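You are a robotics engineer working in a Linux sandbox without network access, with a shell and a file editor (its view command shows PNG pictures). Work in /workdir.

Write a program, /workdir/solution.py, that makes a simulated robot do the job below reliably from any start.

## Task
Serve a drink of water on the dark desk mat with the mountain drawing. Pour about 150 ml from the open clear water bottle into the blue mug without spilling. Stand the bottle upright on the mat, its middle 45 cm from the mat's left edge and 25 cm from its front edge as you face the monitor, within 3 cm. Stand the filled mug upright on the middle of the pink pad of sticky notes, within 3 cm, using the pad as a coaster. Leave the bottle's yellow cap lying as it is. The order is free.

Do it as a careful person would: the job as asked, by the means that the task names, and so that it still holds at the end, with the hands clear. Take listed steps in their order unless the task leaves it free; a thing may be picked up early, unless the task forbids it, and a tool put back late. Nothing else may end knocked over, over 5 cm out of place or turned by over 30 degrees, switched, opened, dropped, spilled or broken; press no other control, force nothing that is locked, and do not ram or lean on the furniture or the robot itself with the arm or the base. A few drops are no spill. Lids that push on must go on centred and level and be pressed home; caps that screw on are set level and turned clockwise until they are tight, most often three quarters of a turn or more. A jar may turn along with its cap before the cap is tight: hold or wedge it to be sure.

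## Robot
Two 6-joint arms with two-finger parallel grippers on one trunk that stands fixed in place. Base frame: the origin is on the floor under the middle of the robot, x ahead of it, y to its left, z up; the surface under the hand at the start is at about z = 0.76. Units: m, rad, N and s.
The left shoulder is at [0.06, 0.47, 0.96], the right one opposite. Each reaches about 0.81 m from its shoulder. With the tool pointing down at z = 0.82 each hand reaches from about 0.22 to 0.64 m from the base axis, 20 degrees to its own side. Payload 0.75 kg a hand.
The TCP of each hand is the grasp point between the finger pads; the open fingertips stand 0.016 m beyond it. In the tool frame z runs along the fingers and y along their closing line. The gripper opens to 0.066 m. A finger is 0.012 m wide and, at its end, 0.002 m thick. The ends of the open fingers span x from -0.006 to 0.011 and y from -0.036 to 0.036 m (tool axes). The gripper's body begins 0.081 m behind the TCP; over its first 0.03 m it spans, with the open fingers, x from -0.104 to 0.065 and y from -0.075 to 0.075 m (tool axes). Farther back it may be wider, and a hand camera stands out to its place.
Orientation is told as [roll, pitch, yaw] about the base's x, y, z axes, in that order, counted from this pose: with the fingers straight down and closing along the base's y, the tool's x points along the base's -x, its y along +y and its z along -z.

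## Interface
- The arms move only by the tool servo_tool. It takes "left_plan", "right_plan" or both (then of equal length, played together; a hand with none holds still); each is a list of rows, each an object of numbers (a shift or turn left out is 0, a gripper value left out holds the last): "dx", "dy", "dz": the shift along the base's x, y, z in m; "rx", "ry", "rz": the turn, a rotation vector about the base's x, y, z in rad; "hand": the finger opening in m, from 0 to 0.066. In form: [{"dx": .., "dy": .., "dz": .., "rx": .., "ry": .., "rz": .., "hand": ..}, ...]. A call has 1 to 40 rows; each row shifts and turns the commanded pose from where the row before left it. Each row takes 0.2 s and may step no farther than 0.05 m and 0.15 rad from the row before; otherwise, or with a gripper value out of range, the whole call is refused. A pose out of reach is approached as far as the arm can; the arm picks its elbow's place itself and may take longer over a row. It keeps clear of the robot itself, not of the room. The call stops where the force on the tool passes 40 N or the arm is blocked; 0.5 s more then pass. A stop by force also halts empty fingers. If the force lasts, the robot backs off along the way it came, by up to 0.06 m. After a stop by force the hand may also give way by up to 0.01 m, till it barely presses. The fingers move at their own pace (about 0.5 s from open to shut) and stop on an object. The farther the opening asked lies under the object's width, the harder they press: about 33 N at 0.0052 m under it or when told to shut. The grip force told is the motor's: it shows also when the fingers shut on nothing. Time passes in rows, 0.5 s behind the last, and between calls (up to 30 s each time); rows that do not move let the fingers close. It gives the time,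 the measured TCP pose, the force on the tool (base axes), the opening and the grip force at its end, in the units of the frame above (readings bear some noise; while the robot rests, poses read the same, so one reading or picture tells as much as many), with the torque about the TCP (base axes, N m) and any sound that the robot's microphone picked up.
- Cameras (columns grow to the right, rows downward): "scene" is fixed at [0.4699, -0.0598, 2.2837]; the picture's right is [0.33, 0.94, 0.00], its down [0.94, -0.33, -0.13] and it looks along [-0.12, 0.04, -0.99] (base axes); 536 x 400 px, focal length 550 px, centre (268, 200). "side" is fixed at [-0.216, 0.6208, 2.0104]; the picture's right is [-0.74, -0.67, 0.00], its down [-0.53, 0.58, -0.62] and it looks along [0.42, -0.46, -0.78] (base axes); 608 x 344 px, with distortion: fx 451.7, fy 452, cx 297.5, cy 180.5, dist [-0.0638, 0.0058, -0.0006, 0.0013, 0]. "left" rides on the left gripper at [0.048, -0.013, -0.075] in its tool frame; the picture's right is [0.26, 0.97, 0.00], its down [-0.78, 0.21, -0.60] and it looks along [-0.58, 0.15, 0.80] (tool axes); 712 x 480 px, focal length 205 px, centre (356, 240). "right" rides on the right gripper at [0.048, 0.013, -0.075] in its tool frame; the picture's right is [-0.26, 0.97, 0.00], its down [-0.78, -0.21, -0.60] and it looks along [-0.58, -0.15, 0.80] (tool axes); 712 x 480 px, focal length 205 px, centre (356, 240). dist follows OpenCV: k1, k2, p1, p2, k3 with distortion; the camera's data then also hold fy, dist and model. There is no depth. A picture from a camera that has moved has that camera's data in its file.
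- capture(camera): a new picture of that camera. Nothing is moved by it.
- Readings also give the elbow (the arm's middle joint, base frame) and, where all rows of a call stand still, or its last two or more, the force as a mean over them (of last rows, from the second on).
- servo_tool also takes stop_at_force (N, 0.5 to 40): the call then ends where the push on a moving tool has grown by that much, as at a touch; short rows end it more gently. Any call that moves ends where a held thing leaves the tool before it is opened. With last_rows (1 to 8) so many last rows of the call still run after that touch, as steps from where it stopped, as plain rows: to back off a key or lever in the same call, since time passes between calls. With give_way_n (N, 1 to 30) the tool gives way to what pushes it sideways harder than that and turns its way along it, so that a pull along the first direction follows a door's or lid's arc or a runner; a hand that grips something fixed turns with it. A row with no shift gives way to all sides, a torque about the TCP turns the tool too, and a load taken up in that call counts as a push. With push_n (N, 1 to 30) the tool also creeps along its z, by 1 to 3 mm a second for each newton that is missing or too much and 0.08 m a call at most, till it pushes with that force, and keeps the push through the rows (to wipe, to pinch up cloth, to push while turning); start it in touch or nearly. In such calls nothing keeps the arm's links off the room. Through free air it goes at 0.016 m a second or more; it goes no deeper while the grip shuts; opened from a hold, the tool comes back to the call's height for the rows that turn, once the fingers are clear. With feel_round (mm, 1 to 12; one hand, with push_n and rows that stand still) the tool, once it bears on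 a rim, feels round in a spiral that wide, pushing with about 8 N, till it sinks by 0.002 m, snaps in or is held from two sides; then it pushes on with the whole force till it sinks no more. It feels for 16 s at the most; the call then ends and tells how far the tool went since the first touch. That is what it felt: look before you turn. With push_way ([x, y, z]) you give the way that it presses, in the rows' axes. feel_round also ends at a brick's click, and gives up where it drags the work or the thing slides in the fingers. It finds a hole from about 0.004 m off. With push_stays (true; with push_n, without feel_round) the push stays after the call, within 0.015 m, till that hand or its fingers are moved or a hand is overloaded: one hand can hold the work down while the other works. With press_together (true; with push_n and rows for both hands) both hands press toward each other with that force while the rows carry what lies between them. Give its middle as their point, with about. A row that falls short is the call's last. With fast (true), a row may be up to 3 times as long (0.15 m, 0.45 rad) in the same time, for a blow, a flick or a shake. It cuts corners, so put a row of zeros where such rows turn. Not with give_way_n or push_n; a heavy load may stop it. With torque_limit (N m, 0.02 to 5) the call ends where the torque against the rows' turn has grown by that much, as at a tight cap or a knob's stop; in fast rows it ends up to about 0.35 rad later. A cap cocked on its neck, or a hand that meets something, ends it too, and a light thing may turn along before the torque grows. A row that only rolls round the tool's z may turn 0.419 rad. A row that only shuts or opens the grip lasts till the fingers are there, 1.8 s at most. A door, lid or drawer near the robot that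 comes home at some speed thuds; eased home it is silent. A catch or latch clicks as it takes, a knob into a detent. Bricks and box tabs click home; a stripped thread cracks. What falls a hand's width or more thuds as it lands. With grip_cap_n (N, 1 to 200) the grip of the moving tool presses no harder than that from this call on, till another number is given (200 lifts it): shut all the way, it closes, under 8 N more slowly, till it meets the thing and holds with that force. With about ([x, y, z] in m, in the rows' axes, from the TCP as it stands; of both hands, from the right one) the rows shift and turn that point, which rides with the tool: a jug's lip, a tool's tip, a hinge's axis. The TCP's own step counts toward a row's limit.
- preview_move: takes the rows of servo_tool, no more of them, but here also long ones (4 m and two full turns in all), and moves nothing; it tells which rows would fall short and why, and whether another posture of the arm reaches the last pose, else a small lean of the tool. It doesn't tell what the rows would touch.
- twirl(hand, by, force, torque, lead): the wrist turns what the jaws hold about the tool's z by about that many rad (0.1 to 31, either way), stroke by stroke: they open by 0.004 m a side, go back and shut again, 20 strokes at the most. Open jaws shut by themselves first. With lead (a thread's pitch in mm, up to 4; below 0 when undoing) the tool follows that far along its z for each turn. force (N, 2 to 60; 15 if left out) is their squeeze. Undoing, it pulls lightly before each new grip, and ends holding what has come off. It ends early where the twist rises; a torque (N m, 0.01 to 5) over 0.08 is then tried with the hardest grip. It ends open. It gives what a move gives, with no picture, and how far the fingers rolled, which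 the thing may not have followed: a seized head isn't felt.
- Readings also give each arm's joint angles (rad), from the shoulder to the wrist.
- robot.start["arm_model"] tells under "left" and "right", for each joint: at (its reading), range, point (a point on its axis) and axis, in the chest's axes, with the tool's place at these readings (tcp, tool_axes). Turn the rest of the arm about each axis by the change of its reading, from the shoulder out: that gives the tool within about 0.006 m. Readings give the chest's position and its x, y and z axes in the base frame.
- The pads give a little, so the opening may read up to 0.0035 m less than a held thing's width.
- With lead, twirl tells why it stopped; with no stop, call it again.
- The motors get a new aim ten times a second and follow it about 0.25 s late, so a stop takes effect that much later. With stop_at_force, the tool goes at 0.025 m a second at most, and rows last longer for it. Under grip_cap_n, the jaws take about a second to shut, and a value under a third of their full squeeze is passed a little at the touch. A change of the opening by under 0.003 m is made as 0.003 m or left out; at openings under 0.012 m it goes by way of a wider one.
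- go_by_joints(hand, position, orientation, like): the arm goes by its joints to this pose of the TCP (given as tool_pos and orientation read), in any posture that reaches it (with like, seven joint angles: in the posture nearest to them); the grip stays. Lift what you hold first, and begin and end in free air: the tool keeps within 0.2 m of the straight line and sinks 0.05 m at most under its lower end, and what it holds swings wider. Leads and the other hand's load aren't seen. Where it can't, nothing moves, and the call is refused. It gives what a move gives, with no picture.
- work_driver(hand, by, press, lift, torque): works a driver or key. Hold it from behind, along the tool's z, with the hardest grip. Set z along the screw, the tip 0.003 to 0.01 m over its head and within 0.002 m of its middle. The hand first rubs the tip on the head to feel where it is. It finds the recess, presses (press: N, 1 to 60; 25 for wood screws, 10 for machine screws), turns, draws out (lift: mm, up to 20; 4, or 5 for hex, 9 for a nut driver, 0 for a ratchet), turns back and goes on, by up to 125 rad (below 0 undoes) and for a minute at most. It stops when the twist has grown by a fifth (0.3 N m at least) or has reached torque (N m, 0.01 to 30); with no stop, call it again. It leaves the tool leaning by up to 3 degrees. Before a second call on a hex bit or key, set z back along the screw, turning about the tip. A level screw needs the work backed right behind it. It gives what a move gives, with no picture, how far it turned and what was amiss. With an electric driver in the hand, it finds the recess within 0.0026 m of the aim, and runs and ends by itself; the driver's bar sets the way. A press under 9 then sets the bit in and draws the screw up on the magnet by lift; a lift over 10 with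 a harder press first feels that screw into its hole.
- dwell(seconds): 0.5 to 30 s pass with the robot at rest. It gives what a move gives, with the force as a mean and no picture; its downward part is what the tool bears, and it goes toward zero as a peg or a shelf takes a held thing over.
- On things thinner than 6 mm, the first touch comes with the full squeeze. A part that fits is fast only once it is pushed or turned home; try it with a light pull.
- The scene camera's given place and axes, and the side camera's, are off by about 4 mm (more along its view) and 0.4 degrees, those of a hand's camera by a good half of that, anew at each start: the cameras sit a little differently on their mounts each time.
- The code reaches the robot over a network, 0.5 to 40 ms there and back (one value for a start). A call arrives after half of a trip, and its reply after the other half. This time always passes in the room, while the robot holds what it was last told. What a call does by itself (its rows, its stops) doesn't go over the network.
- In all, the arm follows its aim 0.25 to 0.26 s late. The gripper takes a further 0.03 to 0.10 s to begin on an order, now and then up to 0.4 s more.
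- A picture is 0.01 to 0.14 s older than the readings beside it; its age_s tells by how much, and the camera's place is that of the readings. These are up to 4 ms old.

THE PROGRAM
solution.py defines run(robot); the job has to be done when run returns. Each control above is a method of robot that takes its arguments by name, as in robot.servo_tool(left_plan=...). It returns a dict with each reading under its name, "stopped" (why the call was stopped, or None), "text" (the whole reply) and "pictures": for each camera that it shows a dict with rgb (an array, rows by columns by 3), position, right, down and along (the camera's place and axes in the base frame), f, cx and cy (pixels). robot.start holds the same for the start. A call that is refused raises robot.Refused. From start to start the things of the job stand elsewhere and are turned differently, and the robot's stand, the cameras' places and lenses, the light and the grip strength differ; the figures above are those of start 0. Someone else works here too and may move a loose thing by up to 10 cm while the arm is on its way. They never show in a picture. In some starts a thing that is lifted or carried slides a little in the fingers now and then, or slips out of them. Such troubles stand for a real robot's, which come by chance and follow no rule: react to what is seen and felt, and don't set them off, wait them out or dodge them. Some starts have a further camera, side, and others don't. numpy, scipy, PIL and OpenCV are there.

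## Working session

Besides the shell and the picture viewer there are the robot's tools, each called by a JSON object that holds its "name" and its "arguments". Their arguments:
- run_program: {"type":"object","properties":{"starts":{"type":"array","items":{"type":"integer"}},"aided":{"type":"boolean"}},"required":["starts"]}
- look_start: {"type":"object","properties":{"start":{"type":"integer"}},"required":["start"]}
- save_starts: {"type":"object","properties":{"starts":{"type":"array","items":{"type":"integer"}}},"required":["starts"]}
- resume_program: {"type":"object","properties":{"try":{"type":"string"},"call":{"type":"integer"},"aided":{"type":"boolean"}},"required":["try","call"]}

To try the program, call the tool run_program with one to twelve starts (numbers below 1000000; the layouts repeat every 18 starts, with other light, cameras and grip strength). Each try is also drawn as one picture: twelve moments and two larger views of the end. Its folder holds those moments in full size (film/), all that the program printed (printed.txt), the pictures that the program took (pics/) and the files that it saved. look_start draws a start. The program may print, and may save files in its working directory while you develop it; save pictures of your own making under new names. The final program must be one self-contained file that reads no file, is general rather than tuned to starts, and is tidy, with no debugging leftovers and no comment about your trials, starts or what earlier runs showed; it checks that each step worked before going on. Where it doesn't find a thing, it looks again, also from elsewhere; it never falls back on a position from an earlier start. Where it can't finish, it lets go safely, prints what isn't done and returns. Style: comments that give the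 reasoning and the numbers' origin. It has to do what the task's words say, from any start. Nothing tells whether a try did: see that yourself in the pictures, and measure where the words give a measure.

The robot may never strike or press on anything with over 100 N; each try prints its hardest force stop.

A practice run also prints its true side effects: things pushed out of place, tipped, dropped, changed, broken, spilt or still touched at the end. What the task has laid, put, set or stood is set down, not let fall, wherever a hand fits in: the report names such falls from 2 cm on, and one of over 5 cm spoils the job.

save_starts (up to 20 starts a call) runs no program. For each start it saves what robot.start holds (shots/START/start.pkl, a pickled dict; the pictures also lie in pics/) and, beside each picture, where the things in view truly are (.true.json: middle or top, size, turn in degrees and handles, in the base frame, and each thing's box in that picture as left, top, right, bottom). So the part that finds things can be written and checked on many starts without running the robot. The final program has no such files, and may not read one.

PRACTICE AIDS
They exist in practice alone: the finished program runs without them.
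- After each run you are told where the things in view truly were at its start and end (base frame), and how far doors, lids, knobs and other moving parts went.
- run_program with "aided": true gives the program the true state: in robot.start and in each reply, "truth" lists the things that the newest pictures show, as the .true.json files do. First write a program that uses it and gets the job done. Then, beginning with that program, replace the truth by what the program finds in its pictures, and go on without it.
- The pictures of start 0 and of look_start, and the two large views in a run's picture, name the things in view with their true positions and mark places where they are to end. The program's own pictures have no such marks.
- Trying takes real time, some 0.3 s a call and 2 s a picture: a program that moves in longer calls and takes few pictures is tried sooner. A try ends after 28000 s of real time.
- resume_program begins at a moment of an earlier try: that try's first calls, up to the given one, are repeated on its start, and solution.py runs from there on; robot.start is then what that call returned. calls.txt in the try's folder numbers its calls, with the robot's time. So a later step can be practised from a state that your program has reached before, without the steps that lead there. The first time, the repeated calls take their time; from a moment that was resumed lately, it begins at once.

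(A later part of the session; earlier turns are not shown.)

View /workdir/v/a.png

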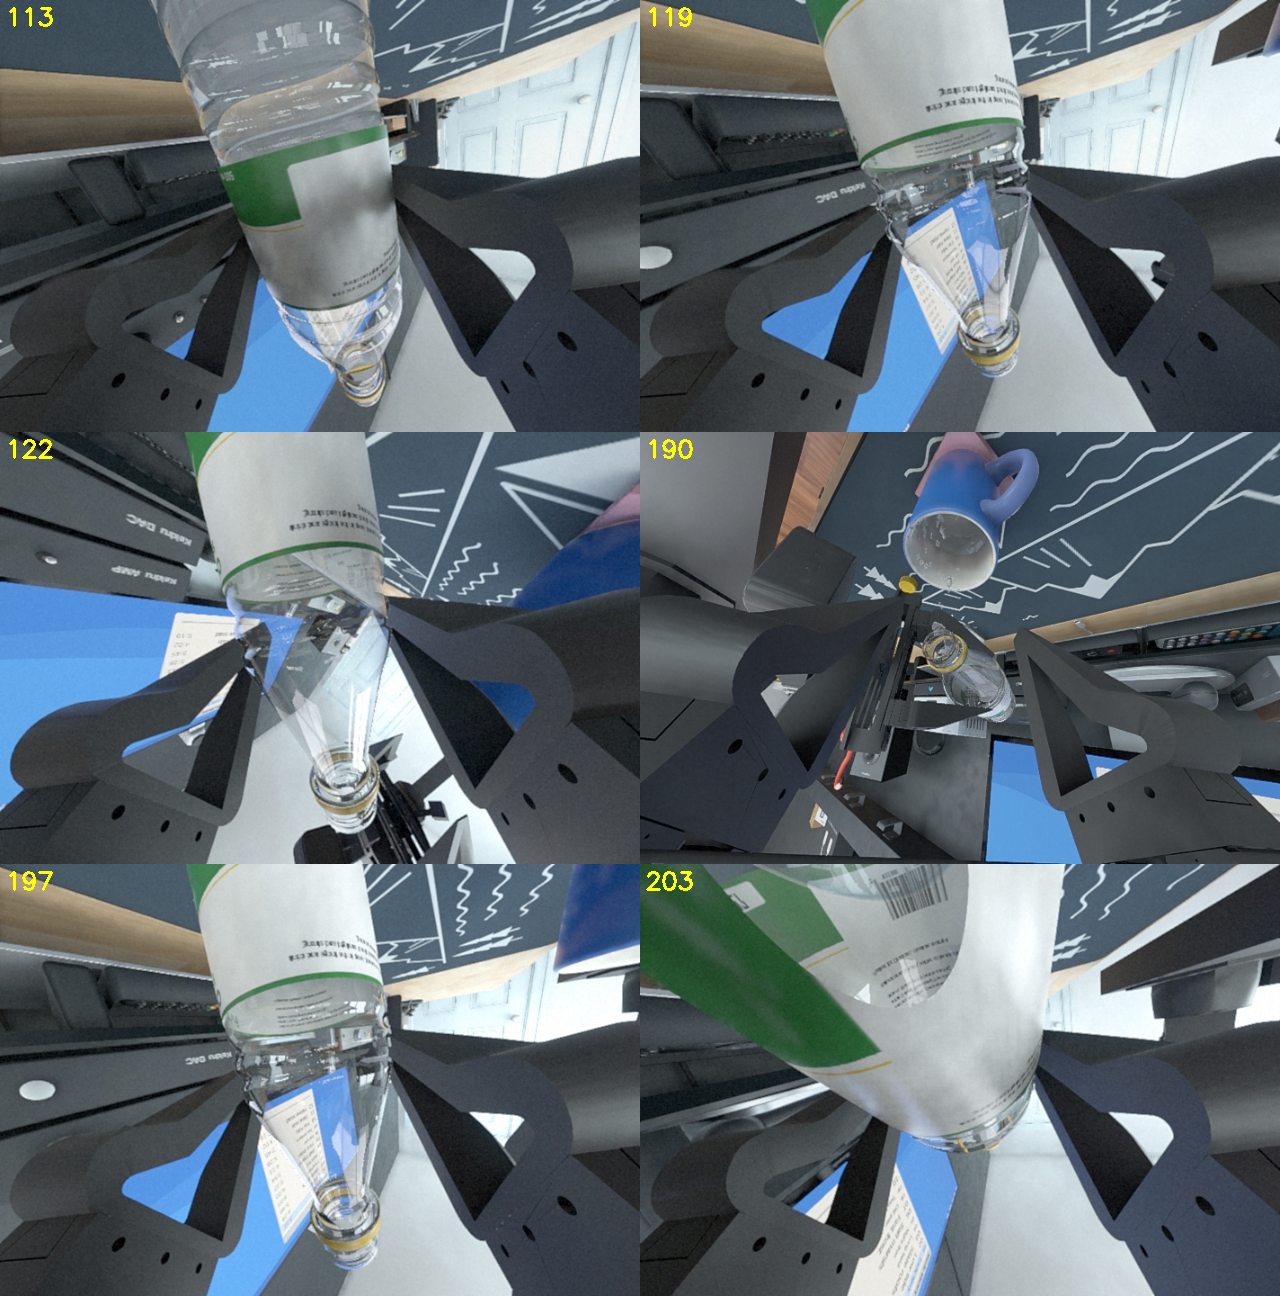

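```bash
cd /workdir && ls && wc -l src/* && cat build.sh && cat src/p1_vision.py
```

```text
build.sh
dev
pics
runs
shots
solution.py
src
start0
summ.py
v
  539 src/p1_vision.py
  498 src/p2_plan.py
  698 src/p3_job.py
 1735 total
#!/bin/sh
# build.sh [clean]
cd /workdir
cat src/p1_vision.py src/p2_plan.py src/p3_job.py > dev/lib.py
if [ "$1" = clean ]; then cp dev/lib.py solution.py; else cat dev/lib.py dev/trace.py > solution.py; fi
python -c "import ast,sys; ast.parse(open('solution.py').read())" && wc -l solution.py
"""Serve a drink of water on the desk mat.

The right hand takes the bottle from the side and pours by rolling its wrist, while the left
hand's camera watches the bottle's mouth and the water level. The mug is too wide for the
jaws, so it is carried by its wall, one finger inside.

The arms' readings are degrees and millimetres off. All places are therefore reckoned in a
map, the overhead picture of the mat, and a hand finds its true pose by matching its own
picture of the mat's drawing against that map.

Units are m and rad. A pose is a pair (TCP position, matrix whose columns are the tool axes).
"""
import copy
from contextlib import suppress
from dataclasses import dataclass, replace
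from operator import itemgetter

import cv2
import numpy as np
from scipy.optimize import least_squares
from scipy.spatial.transform import Rotation, Slerp

# ---------------------------------------------------------------------------------------------
# The things. Sizes were measured in calibrated pictures; heights count from a thing's foot.
# ---------------------------------------------------------------------------------------------
MAT_Z = 0.763                        # the desk at 0.76, plus 3 mm of mat
MAT_HALF = np.array([0.199, 0.449])  # half depth, half width
PAD_HALF, PAD_H = 0.038, 0.010
CAP_R, CAP_H = 0.016, 0.013
MUG_R, MUG_H = 0.039, 0.095
MUG_BORE, MUG_FLOOR = 0.0345, 0.007  # inner radius, height of the inner floor
HANDLE_OUT = 0.077                   # from the mug's axis to the outside of its handle
BOTTLE_R, BOTTLE_H = 0.032, 0.213
LABEL_LOW, LABEL_TOP = 0.0625, 0.1105  # the label, up to the green stripe along its top
LABEL_Z = 0.087
RING_R, RING_Z = 0.0148, 0.2005      # the yellow ring that the cap left on the neck
MOUTH_R = 0.012

# What the task asks for.
DRINK_ML = 150.0
BOTTLE_FROM_LEFT, BOTTLE_FROM_FRONT = 0.45, 0.25

UP = np.array([0.0, 0.0, 1.0])
deg = np.radians


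def heading(angle):
    """Level unit vector(s) at this angle from the base's x."""
    angle = np.asarray(angle, float)
    return np.stack([np.cos(angle), np.sin(angle), np.zeros_like(angle)], -1)


def bearing(vector):
    return np.arctan2(vector[..., 1], vector[..., 0])


def wrap(angle):
    return (angle + np.pi) % (2 * np.pi) - np.pi


def level_distance(a, b):
    return np.linalg.norm((np.asarray(a) - b)[..., :2], axis=-1)


def unit(vector):
    return vector / np.linalg.norm(vector, axis=-1, keepdims=True)


def turn(rotvec):
    return Rotation.from_rotvec(rotvec).as_matrix()


def turn_between(old, new):
    return Rotation.from_matrix(new @ old.T).as_rotvec()


def grid(centre, half, z, cell):
    """Points on a level rectangle; the first index runs along x, the second along y."""
    half = np.broadcast_to(half, 2)
    x, y = (c + np.arange(-h, h + cell / 2, cell) for c, h in zip(centre[:2], half))
    return np.stack(np.broadcast_arrays(x[:, None], y[None, :], z), -1)


def climb(score, start, spread, rounds=14, count=240):
    """Maximise score(rows of parameters) by the cross-entropy method, which needs no smooth
    slope and so suits scores read off pictures. Returns the best parameters and their score."""
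    rng = np.random.default_rng(0)
    best = mean = np.asarray(start, float)
    cov = np.diag(np.square(spread))
    for _ in range(rounds):
        tries = np.vstack([best, rng.multivariate_normal(mean, cov, count, method="cholesky")])
        scores = score(tries)
        top = tries[np.argsort(-scores)[:count // 10]]
        best, mean, cov = top[0], top.mean(0), 0.3 * cov + 0.7 * np.cov(top.T)
    return best, float(scores.max())


# ---------------------------------------------------------------------------------------------
# Pictures
# ---------------------------------------------------------------------------------------------
class View:
    """A picture with its camera's pose, and the colour cues drawn from it."""

    def __init__(self, picture):
        self.pos = np.array(picture["position"], float)
        axes = np.array([picture["right"], picture["down"], picture["along"]], float).T
        self.axes = Rotation.from_matrix(axes).as_matrix()
        self.f = float(picture["f"])
        self.centre = np.array([picture["cx"], picture["cy"]]) - 0.5  # in pixel indices
        self.rgb = np.asarray(picture["rgb"], np.float32)
        r, g, b = cv2.split(cv2.GaussianBlur(self.rgb, (0, 0), 0.6))
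        # Cues are ratios, so that brightness drops out; the added 20 tames the grain in dark
        # parts. Each ramp runs from what the mat or the wood may show under a colour cast
        # up to what the thing itself shows.
        ramp = lambda value, low, high: np.clip((value - low) / (high - low), 0, 1)
        self.blue = ramp((b - (r + g) / 2) / (b + 20), 0.30, 0.42)
        self.pink = ramp((np.minimum(r, b) - g) / (g + 20), 0.04, 0.12)
        self.green = ramp((g - np.maximum(r, b)) / (g + 20), 0.0, 0.20)
        self.yellow = ramp((np.minimum(r, g) - b) / (r + 20), -0.05, 0.50)
        self.warm = np.clip((r - b) / (r + b + 20) / 0.25, -1, 1)  # wood +, mat -
        self.red = np.log(r + 20)  # in red, white stands out against both the mat and the mug
        self.tones = np.log(cv2.merge([r, g, b]) + 10)

    def placed(self, pos, axes):
        other = copy.copy(self)
        other.pos, other.axes = pos, axes
        return other

    def moved(self, shift, rotation):
        return self.placed(self.pos + shift, rotation @ self.axes)

    def project(self, points):
        local = (points - self.pos) @ self.axes
        return local[..., :2] / np.maximum(local[..., 2:], 1e-4) * self.f + self.centre

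    def on_level(self, pixels, z):
        """Where the rays through these pixels come down to height z."""
        flat = (pixels - self.centre) / self.f
        rays = np.concatenate([flat, np.ones_like(flat[..., :1])], -1) @ self.axes.T
        return self.pos + rays * (z - self.pos[2]) / np.minimum(rays[..., 2:], -1e-3)

    def sees(self, points, border=2):
        pixels = self.project(points)
        size = np.array(self.rgb.shape[1::-1]) - 1
        return np.all((pixels > border) & (pixels < size - border), -1)

    def read(self, image, points):
        """The image's values where these points show; the border's value beyond it."""
        pixels = np.clip(self.project(points), -10, 5000).astype(np.float32)
        values = cv2.remap(image, pixels.reshape(len(points), -1, 2), None, cv2.INTER_LINEAR,
                           borderMode=cv2.BORDER_REPLICATE)
        return values.reshape(points.shape[:-1] + image.shape[2:])

    def excess(self, cue):
        """A measure for rows of points: how much more of the cue shows at on than at off."""
        return lambda on, off: self.read(cue, on).mean(1) - self.read(cue, off).mean(1)

    def contrast(self, on, off):
        """A measure for edges against any background: how unlike in colour the pairs of points
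        are. The root makes many weak steps count for more than a few strong ones."""
        steps = self.read(self.tones, on) - self.read(self.tones, off)
        return np.sqrt(np.linalg.norm(steps, axis=-1)).mean(1)


def outline(half, inset, count):
    """Points along a rectangle's four sides, this far inside, short of the corners."""
    hx, hy = np.broadcast_to(half, 2)
    run, zero = np.linspace(-0.9, 0.9, count), np.zeros(count)
    sides = [(run * hx, zero + s * (hy - inset)) for s in (1, -1)]
    sides += [(zero + s * (hx - inset), run * hy) for s in (1, -1)]
    return np.vstack([np.stack([x, y, zero], -1) for x, y in sides])


def laid_out(points, tries, z):
    """Flat points shifted and turned by each row (x, y, yaw) of tries."""
    x, y, yaw = tries.T[:, :, None]
    return np.stack(np.broadcast_arrays(x + points[:, 0] * np.cos(yaw) - points[:, 1] * np.sin(yaw),
                                        y + points[:, 0] * np.sin(yaw) + points[:, 1] * np.cos(yaw),
                                        z), -1)


def find_mat(view):
    """Find the rectangle of the mat's size that is dark blue inside and has wood along its
    edges; edges that are hidden just do not count. The mat's known size also tells the camera's
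    true height. Returns the mat's middle and yaw and the error of that height, or None."""
    cell = 0.004
    points = grid((0.4, 0.0), (0.5, 1.0), MAT_Z, cell)
    warm = view.read(view.warm, points) * view.sees(points)
    size = lambda grow: tuple(int(n) | 1 for n in (2 * (MAT_HALF + grow) / cell)[::-1])
    total = lambda grow: cv2.boxFilter(warm, -1, size(grow), normalize=False,
                                       borderType=cv2.BORDER_CONSTANT)
    rough = total(0.012) - 2 * total(0.0) + 0.9 * total(-0.012)
    start = points[np.unravel_index(rough.argmax(), rough.shape)]

    def score(tries):
        z = MAT_Z - tries[:, 3:]  # a higher camera sees what a lower mat would show
        inner, outer = (laid_out(outline(MAT_HALF, inset, 60), tries[:, :3], z)
                        for inset in (0.002, -0.002))
        step = view.read(view.red, outer) - view.read(view.red, inner)
        woody = view.read(view.warm, outer) > view.read(view.warm, inner) + 0.3
        return np.mean(step * woody * view.sees(outer), 1) - 0.005 * (tries[:, 3] / 0.02) ** 2

    best, quality = climb(score, (*start[:2], 0, 0), (0.008, 0.008, 0.015, 0.015), 20, 400)
    return (np.array([best[0], best[1], MAT_Z]), best[2], best[3]) if quality > 0.15 else None


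class MatMap:
    """The overhead picture of the mat, laid flat, against which hand pictures are matched."""
    CELL = 0.002  # about one overhead pixel
    HALF = 12     # patches are 5 cm wide, which takes in a tree or two waves

    def __init__(self, view, middle):
        self.points = grid(middle, MAT_HALF, MAT_Z, self.CELL)
        self.image = self.flatten(view)
        seen, n = view.sees(self.points), self.HALF
        rows, columns = (range(n, size - n, 10) for size in self.image.shape)
        self.patches = [(i, j) for i in rows for j in columns
                        if seen[i - n:i + n + 1, j - n:j + n + 1].all()
                        and self.image[i - n:i + n + 1, j - n:j + n + 1].std() > 10]

    def flatten(self, view):
        return cv2.GaussianBlur(view.read(view.rgb, self.points)[..., 1], (0, 0), 0.8)

    def correlate(self, view, reach):
        """Middles of the patches in view, and how well each fits when slid up to reach cells."""
        flat = np.pad(self.flatten(view), reach, mode="edge")
        n, middles, fits = self.HALF, [], []
        for i, j in self.patches:
            ray = self.points[i, j] - view.pos
            smear = ray @ ray / abs(ray[2]) / view.f  # a pixel's length on the mat
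            if smear < 0.012 and view.sees(self.points[i, j], 6):
                middles.append(self.points[i, j])
                fits.append(cv2.matchTemplate(
                    flat[i - n:i + n + 1 + 2 * reach, j - n:j + n + 1 + 2 * reach],
                    self.image[i - n:i + n + 1, j - n:j + n + 1], cv2.TM_CCOEFF_NORMED))
        return np.array(middles), np.nan_to_num(np.array(fits))

    def rough_turn(self, view, span):
        """The turn of the camera, within span degrees, that makes the most patches fit. All
        patches vote together because the waves and trees look alike one by one."""
        reach = 36
        middles, fits = self.correlate(view, reach)
        if len(middles) == 0:
            return np.zeros(3)
        fits = np.array([cv2.dilate(np.clip(fit, 0, 1) ** 3, np.ones((5, 5))) for fit in fits])
        steps = deg(np.arange(-span, span + 1.0))
        turns = np.stack(np.meshgrid(steps, steps, steps), -1).reshape(-1, 3)
        rays = (middles - view.pos) @ turn(turns)
        landed = view.pos + rays * (MAT_Z - view.pos[2]) / np.minimum(rays[..., 2:], -1e-3)
        slid = np.clip(np.round((landed - middles)[..., :2] / self.CELL) + reach, 0, 2 * reach)
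        slid = slid.astype(int)
        return turns[fits[np.arange(len(middles)), slid[..., 0], slid[..., 1]].sum(1).argmax()]

    def matches(self, view, reach):
        """Map points, the pixels where they show, and 2 x 2 weights from the sharpness of each
        match: a patch with one straight line says nothing about sliding along it."""
        points, found, weights = [], [], []
        for middle, fit in zip(*self.correlate(view, reach)):
            i, j = np.unravel_index(fit.argmax(), fit.shape)
            if fit[i, j] < 0.75 or not (0 < i < 2 * reach and 0 < j < 2 * reach):
                continue
            n = fit[i - 1:i + 2, j - 1:j + 2].astype(float)
            slope = np.array([n[2, 1] - n[0, 1], n[1, 2] - n[1, 0]]) / 2
            mixed = (n[2, 2] + n[0, 0] - n[0, 2] - n[2, 0]) / 4
            bend = -np.array([[n[2, 1] + n[0, 1] - 2 * n[1, 1], mixed],
                              [mixed, n[1, 2] + n[1, 0] - 2 * n[1, 1]]])
            sharp, ways = np.linalg.eigh(bend)
            sharp = np.maximum(sharp, 1e-3)
            slide = np.array([i, j]) - reach + np.clip(ways @ (ways.T @ slope / sharp), -1, 1)
            points.append(middle)
            found.append(middle + np.r_[slide * self.CELL, 0])
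            weights.append((ways * np.sqrt(sharp / 0.1)).T)
        return np.array(points), view.project(np.reshape(found, (-1, 3))), np.array(weights)

    def locate(self, view, span):
        """The view with its camera's true pose, or None if too little of the drawing shows."""
        change = np.r_[0, 0, 0, self.rough_turn(view, span)]
        for reach in (8, 5, 3, 3):
            points, pixels, weights = self.matches(view.moved(change[:3], turn(change[3:])), reach)
            if len(points) < 20:
                return None

            def misfit(x):
                # Matches are good to 0.7 mm; the last terms keep a poor view from running off.
                off = (view.moved(x[:3], turn(x[3:])).on_level(pixels, MAT_Z) - points)[:, :2]
                return np.r_[np.einsum("nij,nj->ni", weights, off).ravel() / 0.0007,
                             x[:3] / 0.02, x[3:] / 0.1]

            result = least_squares(misfit, change, loss="cauchy", x_scale=0.01)
            change = result.x
        agreeing = np.sum(np.linalg.norm(result.fun[:-6].reshape(-1, 2), axis=1) < 2)
        return view.moved(change[:3], turn(change[3:])) if agreeing >= 20 else None


# ---------------------------------------------------------------------------------------------
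# Finding the things. Each finder searches a rectangle (centre, half sizes) in any view and
# returns a foot point with a quality, for the caller to judge.
# ---------------------------------------------------------------------------------------------
CELL = 0.002


def ring_mean(image, inner, outer):
    """At each cell of a flat image, its mean between these radii around that cell."""
    n = int(outer / CELL) + 1
    radius = np.hypot(*np.mgrid[-n:n + 1, -n:n + 1]) * CELL
    kernel = np.clip(np.minimum(radius - inner, outer - radius) / CELL + 0.5, 0, 1)
    return cv2.filter2D(image, -1, (kernel / kernel.sum()).astype(np.float32),
                        borderType=cv2.BORDER_REPLICATE)


def flat_cue(view, cue, centre, half, height):
    """A cue laid flat at this height over the mat, 6 cm beyond the rectangle all round."""
    points = grid(centre, np.asarray(half) + 0.06, MAT_Z + height, CELL)
    return view.read(cue, points) * view.sees(points).astype(np.float32)


def peak(score, centre, half):
    """The best place within the rectangle of a score made from flat cues."""
    points = grid(centre, np.asarray(half) + 0.06, MAT_Z, CELL)
    score = np.where(np.all(np.abs(points - centre)[..., :2] <= half, -1), score, -np.inf)
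    return points[np.unravel_index(score.argmax(), score.shape)], float(score.max())


def find_pad(view, centre, half):
    """The quality is the share of the pad's border that shows; with the mug on it, corners do."""
    pink = flat_cue(view, view.pink, centre, half, PAD_H)
    start, _ = peak(ring_mean(pink, -1, PAD_HALF * 1.3), centre, half)
    inside = grid((0, 0), PAD_HALF - 0.004, 0, 0.0068).reshape(-1, 3)

    def score(tries):
        share = lambda points: view.read(view.pink, laid_out(points, tries, MAT_Z + PAD_H)).mean(1)
        border = share(outline(PAD_HALF, 0.002, 14)) - share(outline(PAD_HALF, -0.003, 14))
        return (border + share(inside)) / 2

    best, quality = max((climb(score, (start[0], start[1], yaw), (0.01, 0.01, 0.3))
                         for yaw in deg([0, 30, 60])), key=itemgetter(1))
    return np.array([best[0], best[1], MAT_Z]), quality


def find_cap(view, centre, half):
    """A full yellow disc, unlike the ring on the bottle's neck."""
    yellow = flat_cue(view, view.yellow, centre, half, CAP_H)
    return peak(ring_mean(yellow, -1, CAP_R * 0.75) - ring_mean(yellow, 0.022, 0.028), centre, half)


def find_bottle(view, centre, half):
    """The bottle is clear, so look for its yellow ring, at the height that it has when upright."""
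    yellow = flat_cue(view, view.yellow, centre, half, RING_Z)
    inside = ring_mean(yellow, -1, 0.008)
    outside = ring_mean(yellow, RING_R + 0.005, RING_R + 0.009)
    ring = ring_mean(yellow, RING_R - 0.002, RING_R + 0.002)
    return peak(ring - (np.maximum(inside, outside) + outside) / 2, centre, half)


def find_mug(view, centre, half, base=0.0):
    """A white rim of the right size, with blue nearby; base is the height that it stands on."""
    red = flat_cue(view, view.red, centre, half, base + MUG_H)
    blue = flat_cue(view, view.blue, centre, half, base + MUG_H)
    rim = (ring_mean(red, MUG_R - 0.004, MUG_R - 0.001)
           - ring_mean(red, MUG_R + 0.002, MUG_R + 0.005))
    # Seen from straight above, the handle's 3 % of the surround is all the blue there is.
    near_blue = np.clip(ring_mean(blue, MUG_R, MUG_R + 0.025) / 0.03, 0, 1)
    # The inside is white, which tells the mug from the pad, as bright and of much the same size.
    coloured = blue + flat_cue(view, view.pink, centre, half, base + MUG_H) ** 2
    foot, quality = peak(rim * near_blue - ring_mean(coloured, -1, MUG_R - 0.01), centre, half)
    return foot + base * UP, quality


def fit_rim(view, foot):
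    """Refine the mug's foot from the outer edge of its white rim. The quality is the share of
    the rim where a clear step down from white lies within 1 mm of the fit."""
    top = foot + MUG_H * UP
    ways = heading(np.linspace(0, 2 * np.pi, 120, endpoint=False))
    for span in (0.006, 0.003, 0.002):
        radii = MUG_R + np.linspace(-span, span, 41)
        points = top + ways[:, None] * radii[:, None]
        red = view.read(view.red, points)
        drop = -np.gradient(cv2.blur(np.exp(red), (5, 1)), axis=1)
        edge = points[np.arange(len(ways)), drop.argmax(1), :2]
        result = least_squares(lambda xy: level_distance(edge, xy) - MUG_R, top[:2],
                               loss="cauchy", f_scale=0.0003, x_scale=0.001, gtol=None)
        top[:2] = result.x
    clear = red[:, :20].max(1) - red[:, 21:].min(1) > 0.2
    return top - MUG_H * UP, float(np.mean(clear & (np.abs(result.fun) < 0.001)))


def find_handle(view, foot):
    """The bearing of the mug's handle. Parts that would show against the mug's own body say
    nothing, so a handle hidden behind it wins by all other bearings showing no blue."""
    angles = deg(np.arange(0, 360, 3))
    arc = deg(np.linspace(-65, 65, 15))  # the handle is a half loop, from 25 to 85 mm high
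    out, height = MUG_R + 0.032 * np.cos(arc), 0.055 + 0.027 * np.sin(arc)
    points = foot + heading(angles)[:, None] * out[:, None] + height[:, None] * UP
    pixels = view.project(points)
    off_axis = np.min([level_distance(view.on_level(pixels, foot[2] + z), foot)
                       for z in np.linspace(0, MUG_H, 20)], 0)
    telling = (off_axis > MUG_R + 0.003) & view.sees(points)
    votes = np.sum((view.read(view.blue, points) - 0.3) * telling, 1)
    return angles[np.argmax(sum(np.roll(votes, k) for k in range(-2, 3)))]


# ---------------------------------------------------------------------------------------------
# Close looks with the hands' cameras. A thing's pose is here a pair (foot, axis).
# ---------------------------------------------------------------------------------------------
def mount_error(views):
    """How far a hand's camera sits from its told place. The views, placed in the tool frame,
    show the open fingers, whose outline is known; 2 mm matter when the bottle has 1.5 to spare."""
    edges = np.array([[(-0.0027, 0.0331, 0.0075), (-0.0200, 0.0378, -0.0395)],   # along the pad
                      [(0.0105, 0.0377, 0.0085), (0.0161, 0.0520, -0.0215)]])    # along the back
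    points = np.vstack([np.linspace(*edge, 30) for edge in edges])
    across = np.repeat([(0, -0.0005, 0), (0.0004, 0.0003, 0)], 30, axis=0)
    points, across = (np.vstack([part, part * [1, -1, 1]]) for part in (points, across))

    def score(shifts):
        at = points - shifts[:, None]
        contrast = np.mean([view.contrast(at + across, at - across) for view in views], 0)
        return contrast - 0.004 * np.sum((shifts / 0.002) ** 2, 1)

    return climb(score, np.zeros(3), np.full(3, 0.002))[0]


def on_thing(view, thing, angle, radius, height):
    """Points in cylinder coordinates about a thing's axis; angle 0 faces the camera."""
    foot, axis = thing
    side = unit(np.cross(axis, view.pos - foot))
    angle, radius, height = (v.reshape(-1, 1) for v in np.broadcast_arrays(angle, radius, height))
    outward = np.cos(angle) * np.cross(side, axis) + np.sin(angle) * side
    return foot + radius * outward + height * axis


def fit_marks(measure, thing, on, off, shift, tilt=0.0, pivot_height=0.0):
    """Shift and tilt a thing, by about the given amounts, until its points on and off give the
    highest measure. Returns its pose and that measure."""
    foot, axis = thing
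    pivot = foot + pivot_height * axis
    hinges = np.linalg.svd(axis[None])[2][1:]
    spread = np.array([shift, shift, shift, tilt, tilt]) + 1e-6

    def score(tries):
        turned = turn(tries[:, 3:] @ hinges).transpose(0, 2, 1)
        placed = (pivot + tries[:, None, :3] + (points - pivot) @ turned for points in (on, off))
        return measure(*placed) - 0.002 * np.sum((tries / spread) ** 2, 1)

    best, quality = climb(score, np.zeros(5), spread, 16, 400)
    rotation = turn(best[3:] @ hinges)
    return (pivot + best[:3] + rotation @ (foot - pivot), rotation @ axis), quality


def flank_angle(view, thing, radius):
    """How far round from the camera a thing's wall turns out of sight."""
    distance = np.linalg.norm(np.cross(view.pos - thing[0], thing[1]))
    return np.arccos(min(radius / distance, 0.9))


def fit_label(view, bottle, shift):
    """Shift the bottle to where its label shows: sharp edges, a green stripe along the top and
    the bottom, and no green beyond. The print in between differs from side to side."""
    flank = flank_angle(view, bottle, BOTTLE_R)
    around = np.linspace(-0.9, 0.9, 24) * flank
    upward = np.linspace(LABEL_LOW + 0.001, 0.076, 12)  # the fingers cover the flanks above
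    low, top, flanks = np.split(np.arange(72), 3)

    def border(inset):
        ends = [[LABEL_LOW + inset], [LABEL_TOP - inset / 2]]
        return np.vstack([on_thing(view, bottle, around, BOTTLE_R, ends),
                          on_thing(view, bottle, [[-flank], [flank]], BOTTLE_R - inset, upward)])

    def measure(on, off):
        green = lambda points: view.read(view.green, points).mean(1)
        stripes = (green(on[:, low]) + green(off[:, top])) / 2
        return view.contrast(on, off[:, :72]) + stripes - 1.5 * green(off[:, 72:])

    for step, share in ((0.0017, 1.0), (0.0012, 0.5), (0.0006, 0.2)):
        off = border(-step)
        beyond = off[low], off[flanks], border(-0.004), border(-0.008)
        bottle, quality = fit_marks(measure, bottle, border(step), np.vstack([off, *beyond]),
                                    shift * share)
    return bottle, quality


def fit_ring(view, bottle, shift, tilt):
    """Shift the bottle, or swing it about its label, to where its yellow ring shows. The near
    side counts more, as the neck veils the far one."""
    around = np.r_[np.linspace(-np.pi, np.pi, 20, endpoint=False), np.linspace(-1.5, 1.5, 20)]
    on = on_thing(view, bottle, around, RING_R, RING_Z)
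    off = on_thing(view, bottle, around, RING_R + np.array([[-0.005], [0.004]]), RING_Z)
    return fit_marks(view.excess(view.yellow), bottle, on, off, shift, tilt, LABEL_Z)


def fit_bottle(view, bottle, shift):
    """The bottle's pose from the right hand, and the quality. The label gives the place, but
    is too short to tell the tilt; the ring, 11 cm higher, does that."""
    bottle, quality = max((fit_label(view, bottle, share * shift) for share in (0.5, 1)),
                          key=itemgetter(1))
    for tilt in (0.1, 0.03):
        swung, ring_quality = fit_ring(view, bottle, 0.0, tilt)
        if ring_quality > 0.04:
            bottle, quality = fit_label(view, swung, 0.002)
    return bottle, quality + ring_quality


def fit_mug(view, mug, shift):
    """The pose of a held mug, from its white rim and its blue outline, and the quality."""
    def marks(step):
        flank, radius = flank_angle(view, mug, MUG_R), MUG_R - step
        return np.vstack([
            on_thing(view, mug, np.linspace(0, 2 * np.pi, 80, endpoint=False), radius, MUG_H),
            on_thing(view, mug, [[-flank], [flank]], radius, np.linspace(0.005, 0.085, 20)),
            on_thing(view, mug, np.linspace(-flank, flank, 20), radius, step + 0.001)])

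    def measure(on, off):
        return (view.excess(view.red)(on[:, :80], off[:, :80])
                + view.excess(view.blue)(on[:, 80:], off[:, 80:]))

    for step, share in ((0.003, 1.0), (0.0016, 0.5), (0.0008, 0.25)):
        mug, quality = fit_marks(measure, mug, marks(step), marks(-step), shift * share,
                                 0.08 * share, 0.07)
    return mug, quality


def water_in_mug(view, foot):
    """Millilitres in the mug, or None while no water line shows. Water tints the white wall
    behind it blue-green by about 7 %, so the far wall is unrolled and searched for a level
    step in tint. The median around the wall ignores the stream and the bottle's mouth."""
    cell, band = 0.0005, 10
    heights = np.arange(MUG_FLOOR - 0.004, MUG_H, cell)
    ways = heading(bearing(foot - view.pos) + deg(np.arange(-70, 71, 2)))
    wall = foot + ways * MUG_BORE + heights[:, None, None] * UP
    at_rim = view.on_level(view.project(wall), foot[2] + MUG_H)
    in_sight = (level_distance(at_rim, foot) < MUG_BORE - 0.001) | (heights[:, None] > MUG_H - 0.01)
    r, g, b = cv2.split(cv2.blur(view.read(view.rgb, wall), (3, 1)) + 5)
    total = np.cumsum(np.log((g + b) / 2 / r), 0)
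    steps = (2 * total[band:-band] - total[:-2 * band] - total[2 * band:]) / band
    steps = np.array([np.median(row[seen]) if seen.sum() > 15 else 0.0
                      for row, seen in zip(steps, in_sight[:-2 * band])])
    best = steps.argmax()
    depth = heights[best + band] + cell / 2 - MUG_FLOOR
    # Grain and shading make steps of up to 1.4 %; the line makes 2.8 % or more.
    return np.pi * MUG_BORE ** 2 * depth * 1e6 if steps[best] > 0.021 else None
```

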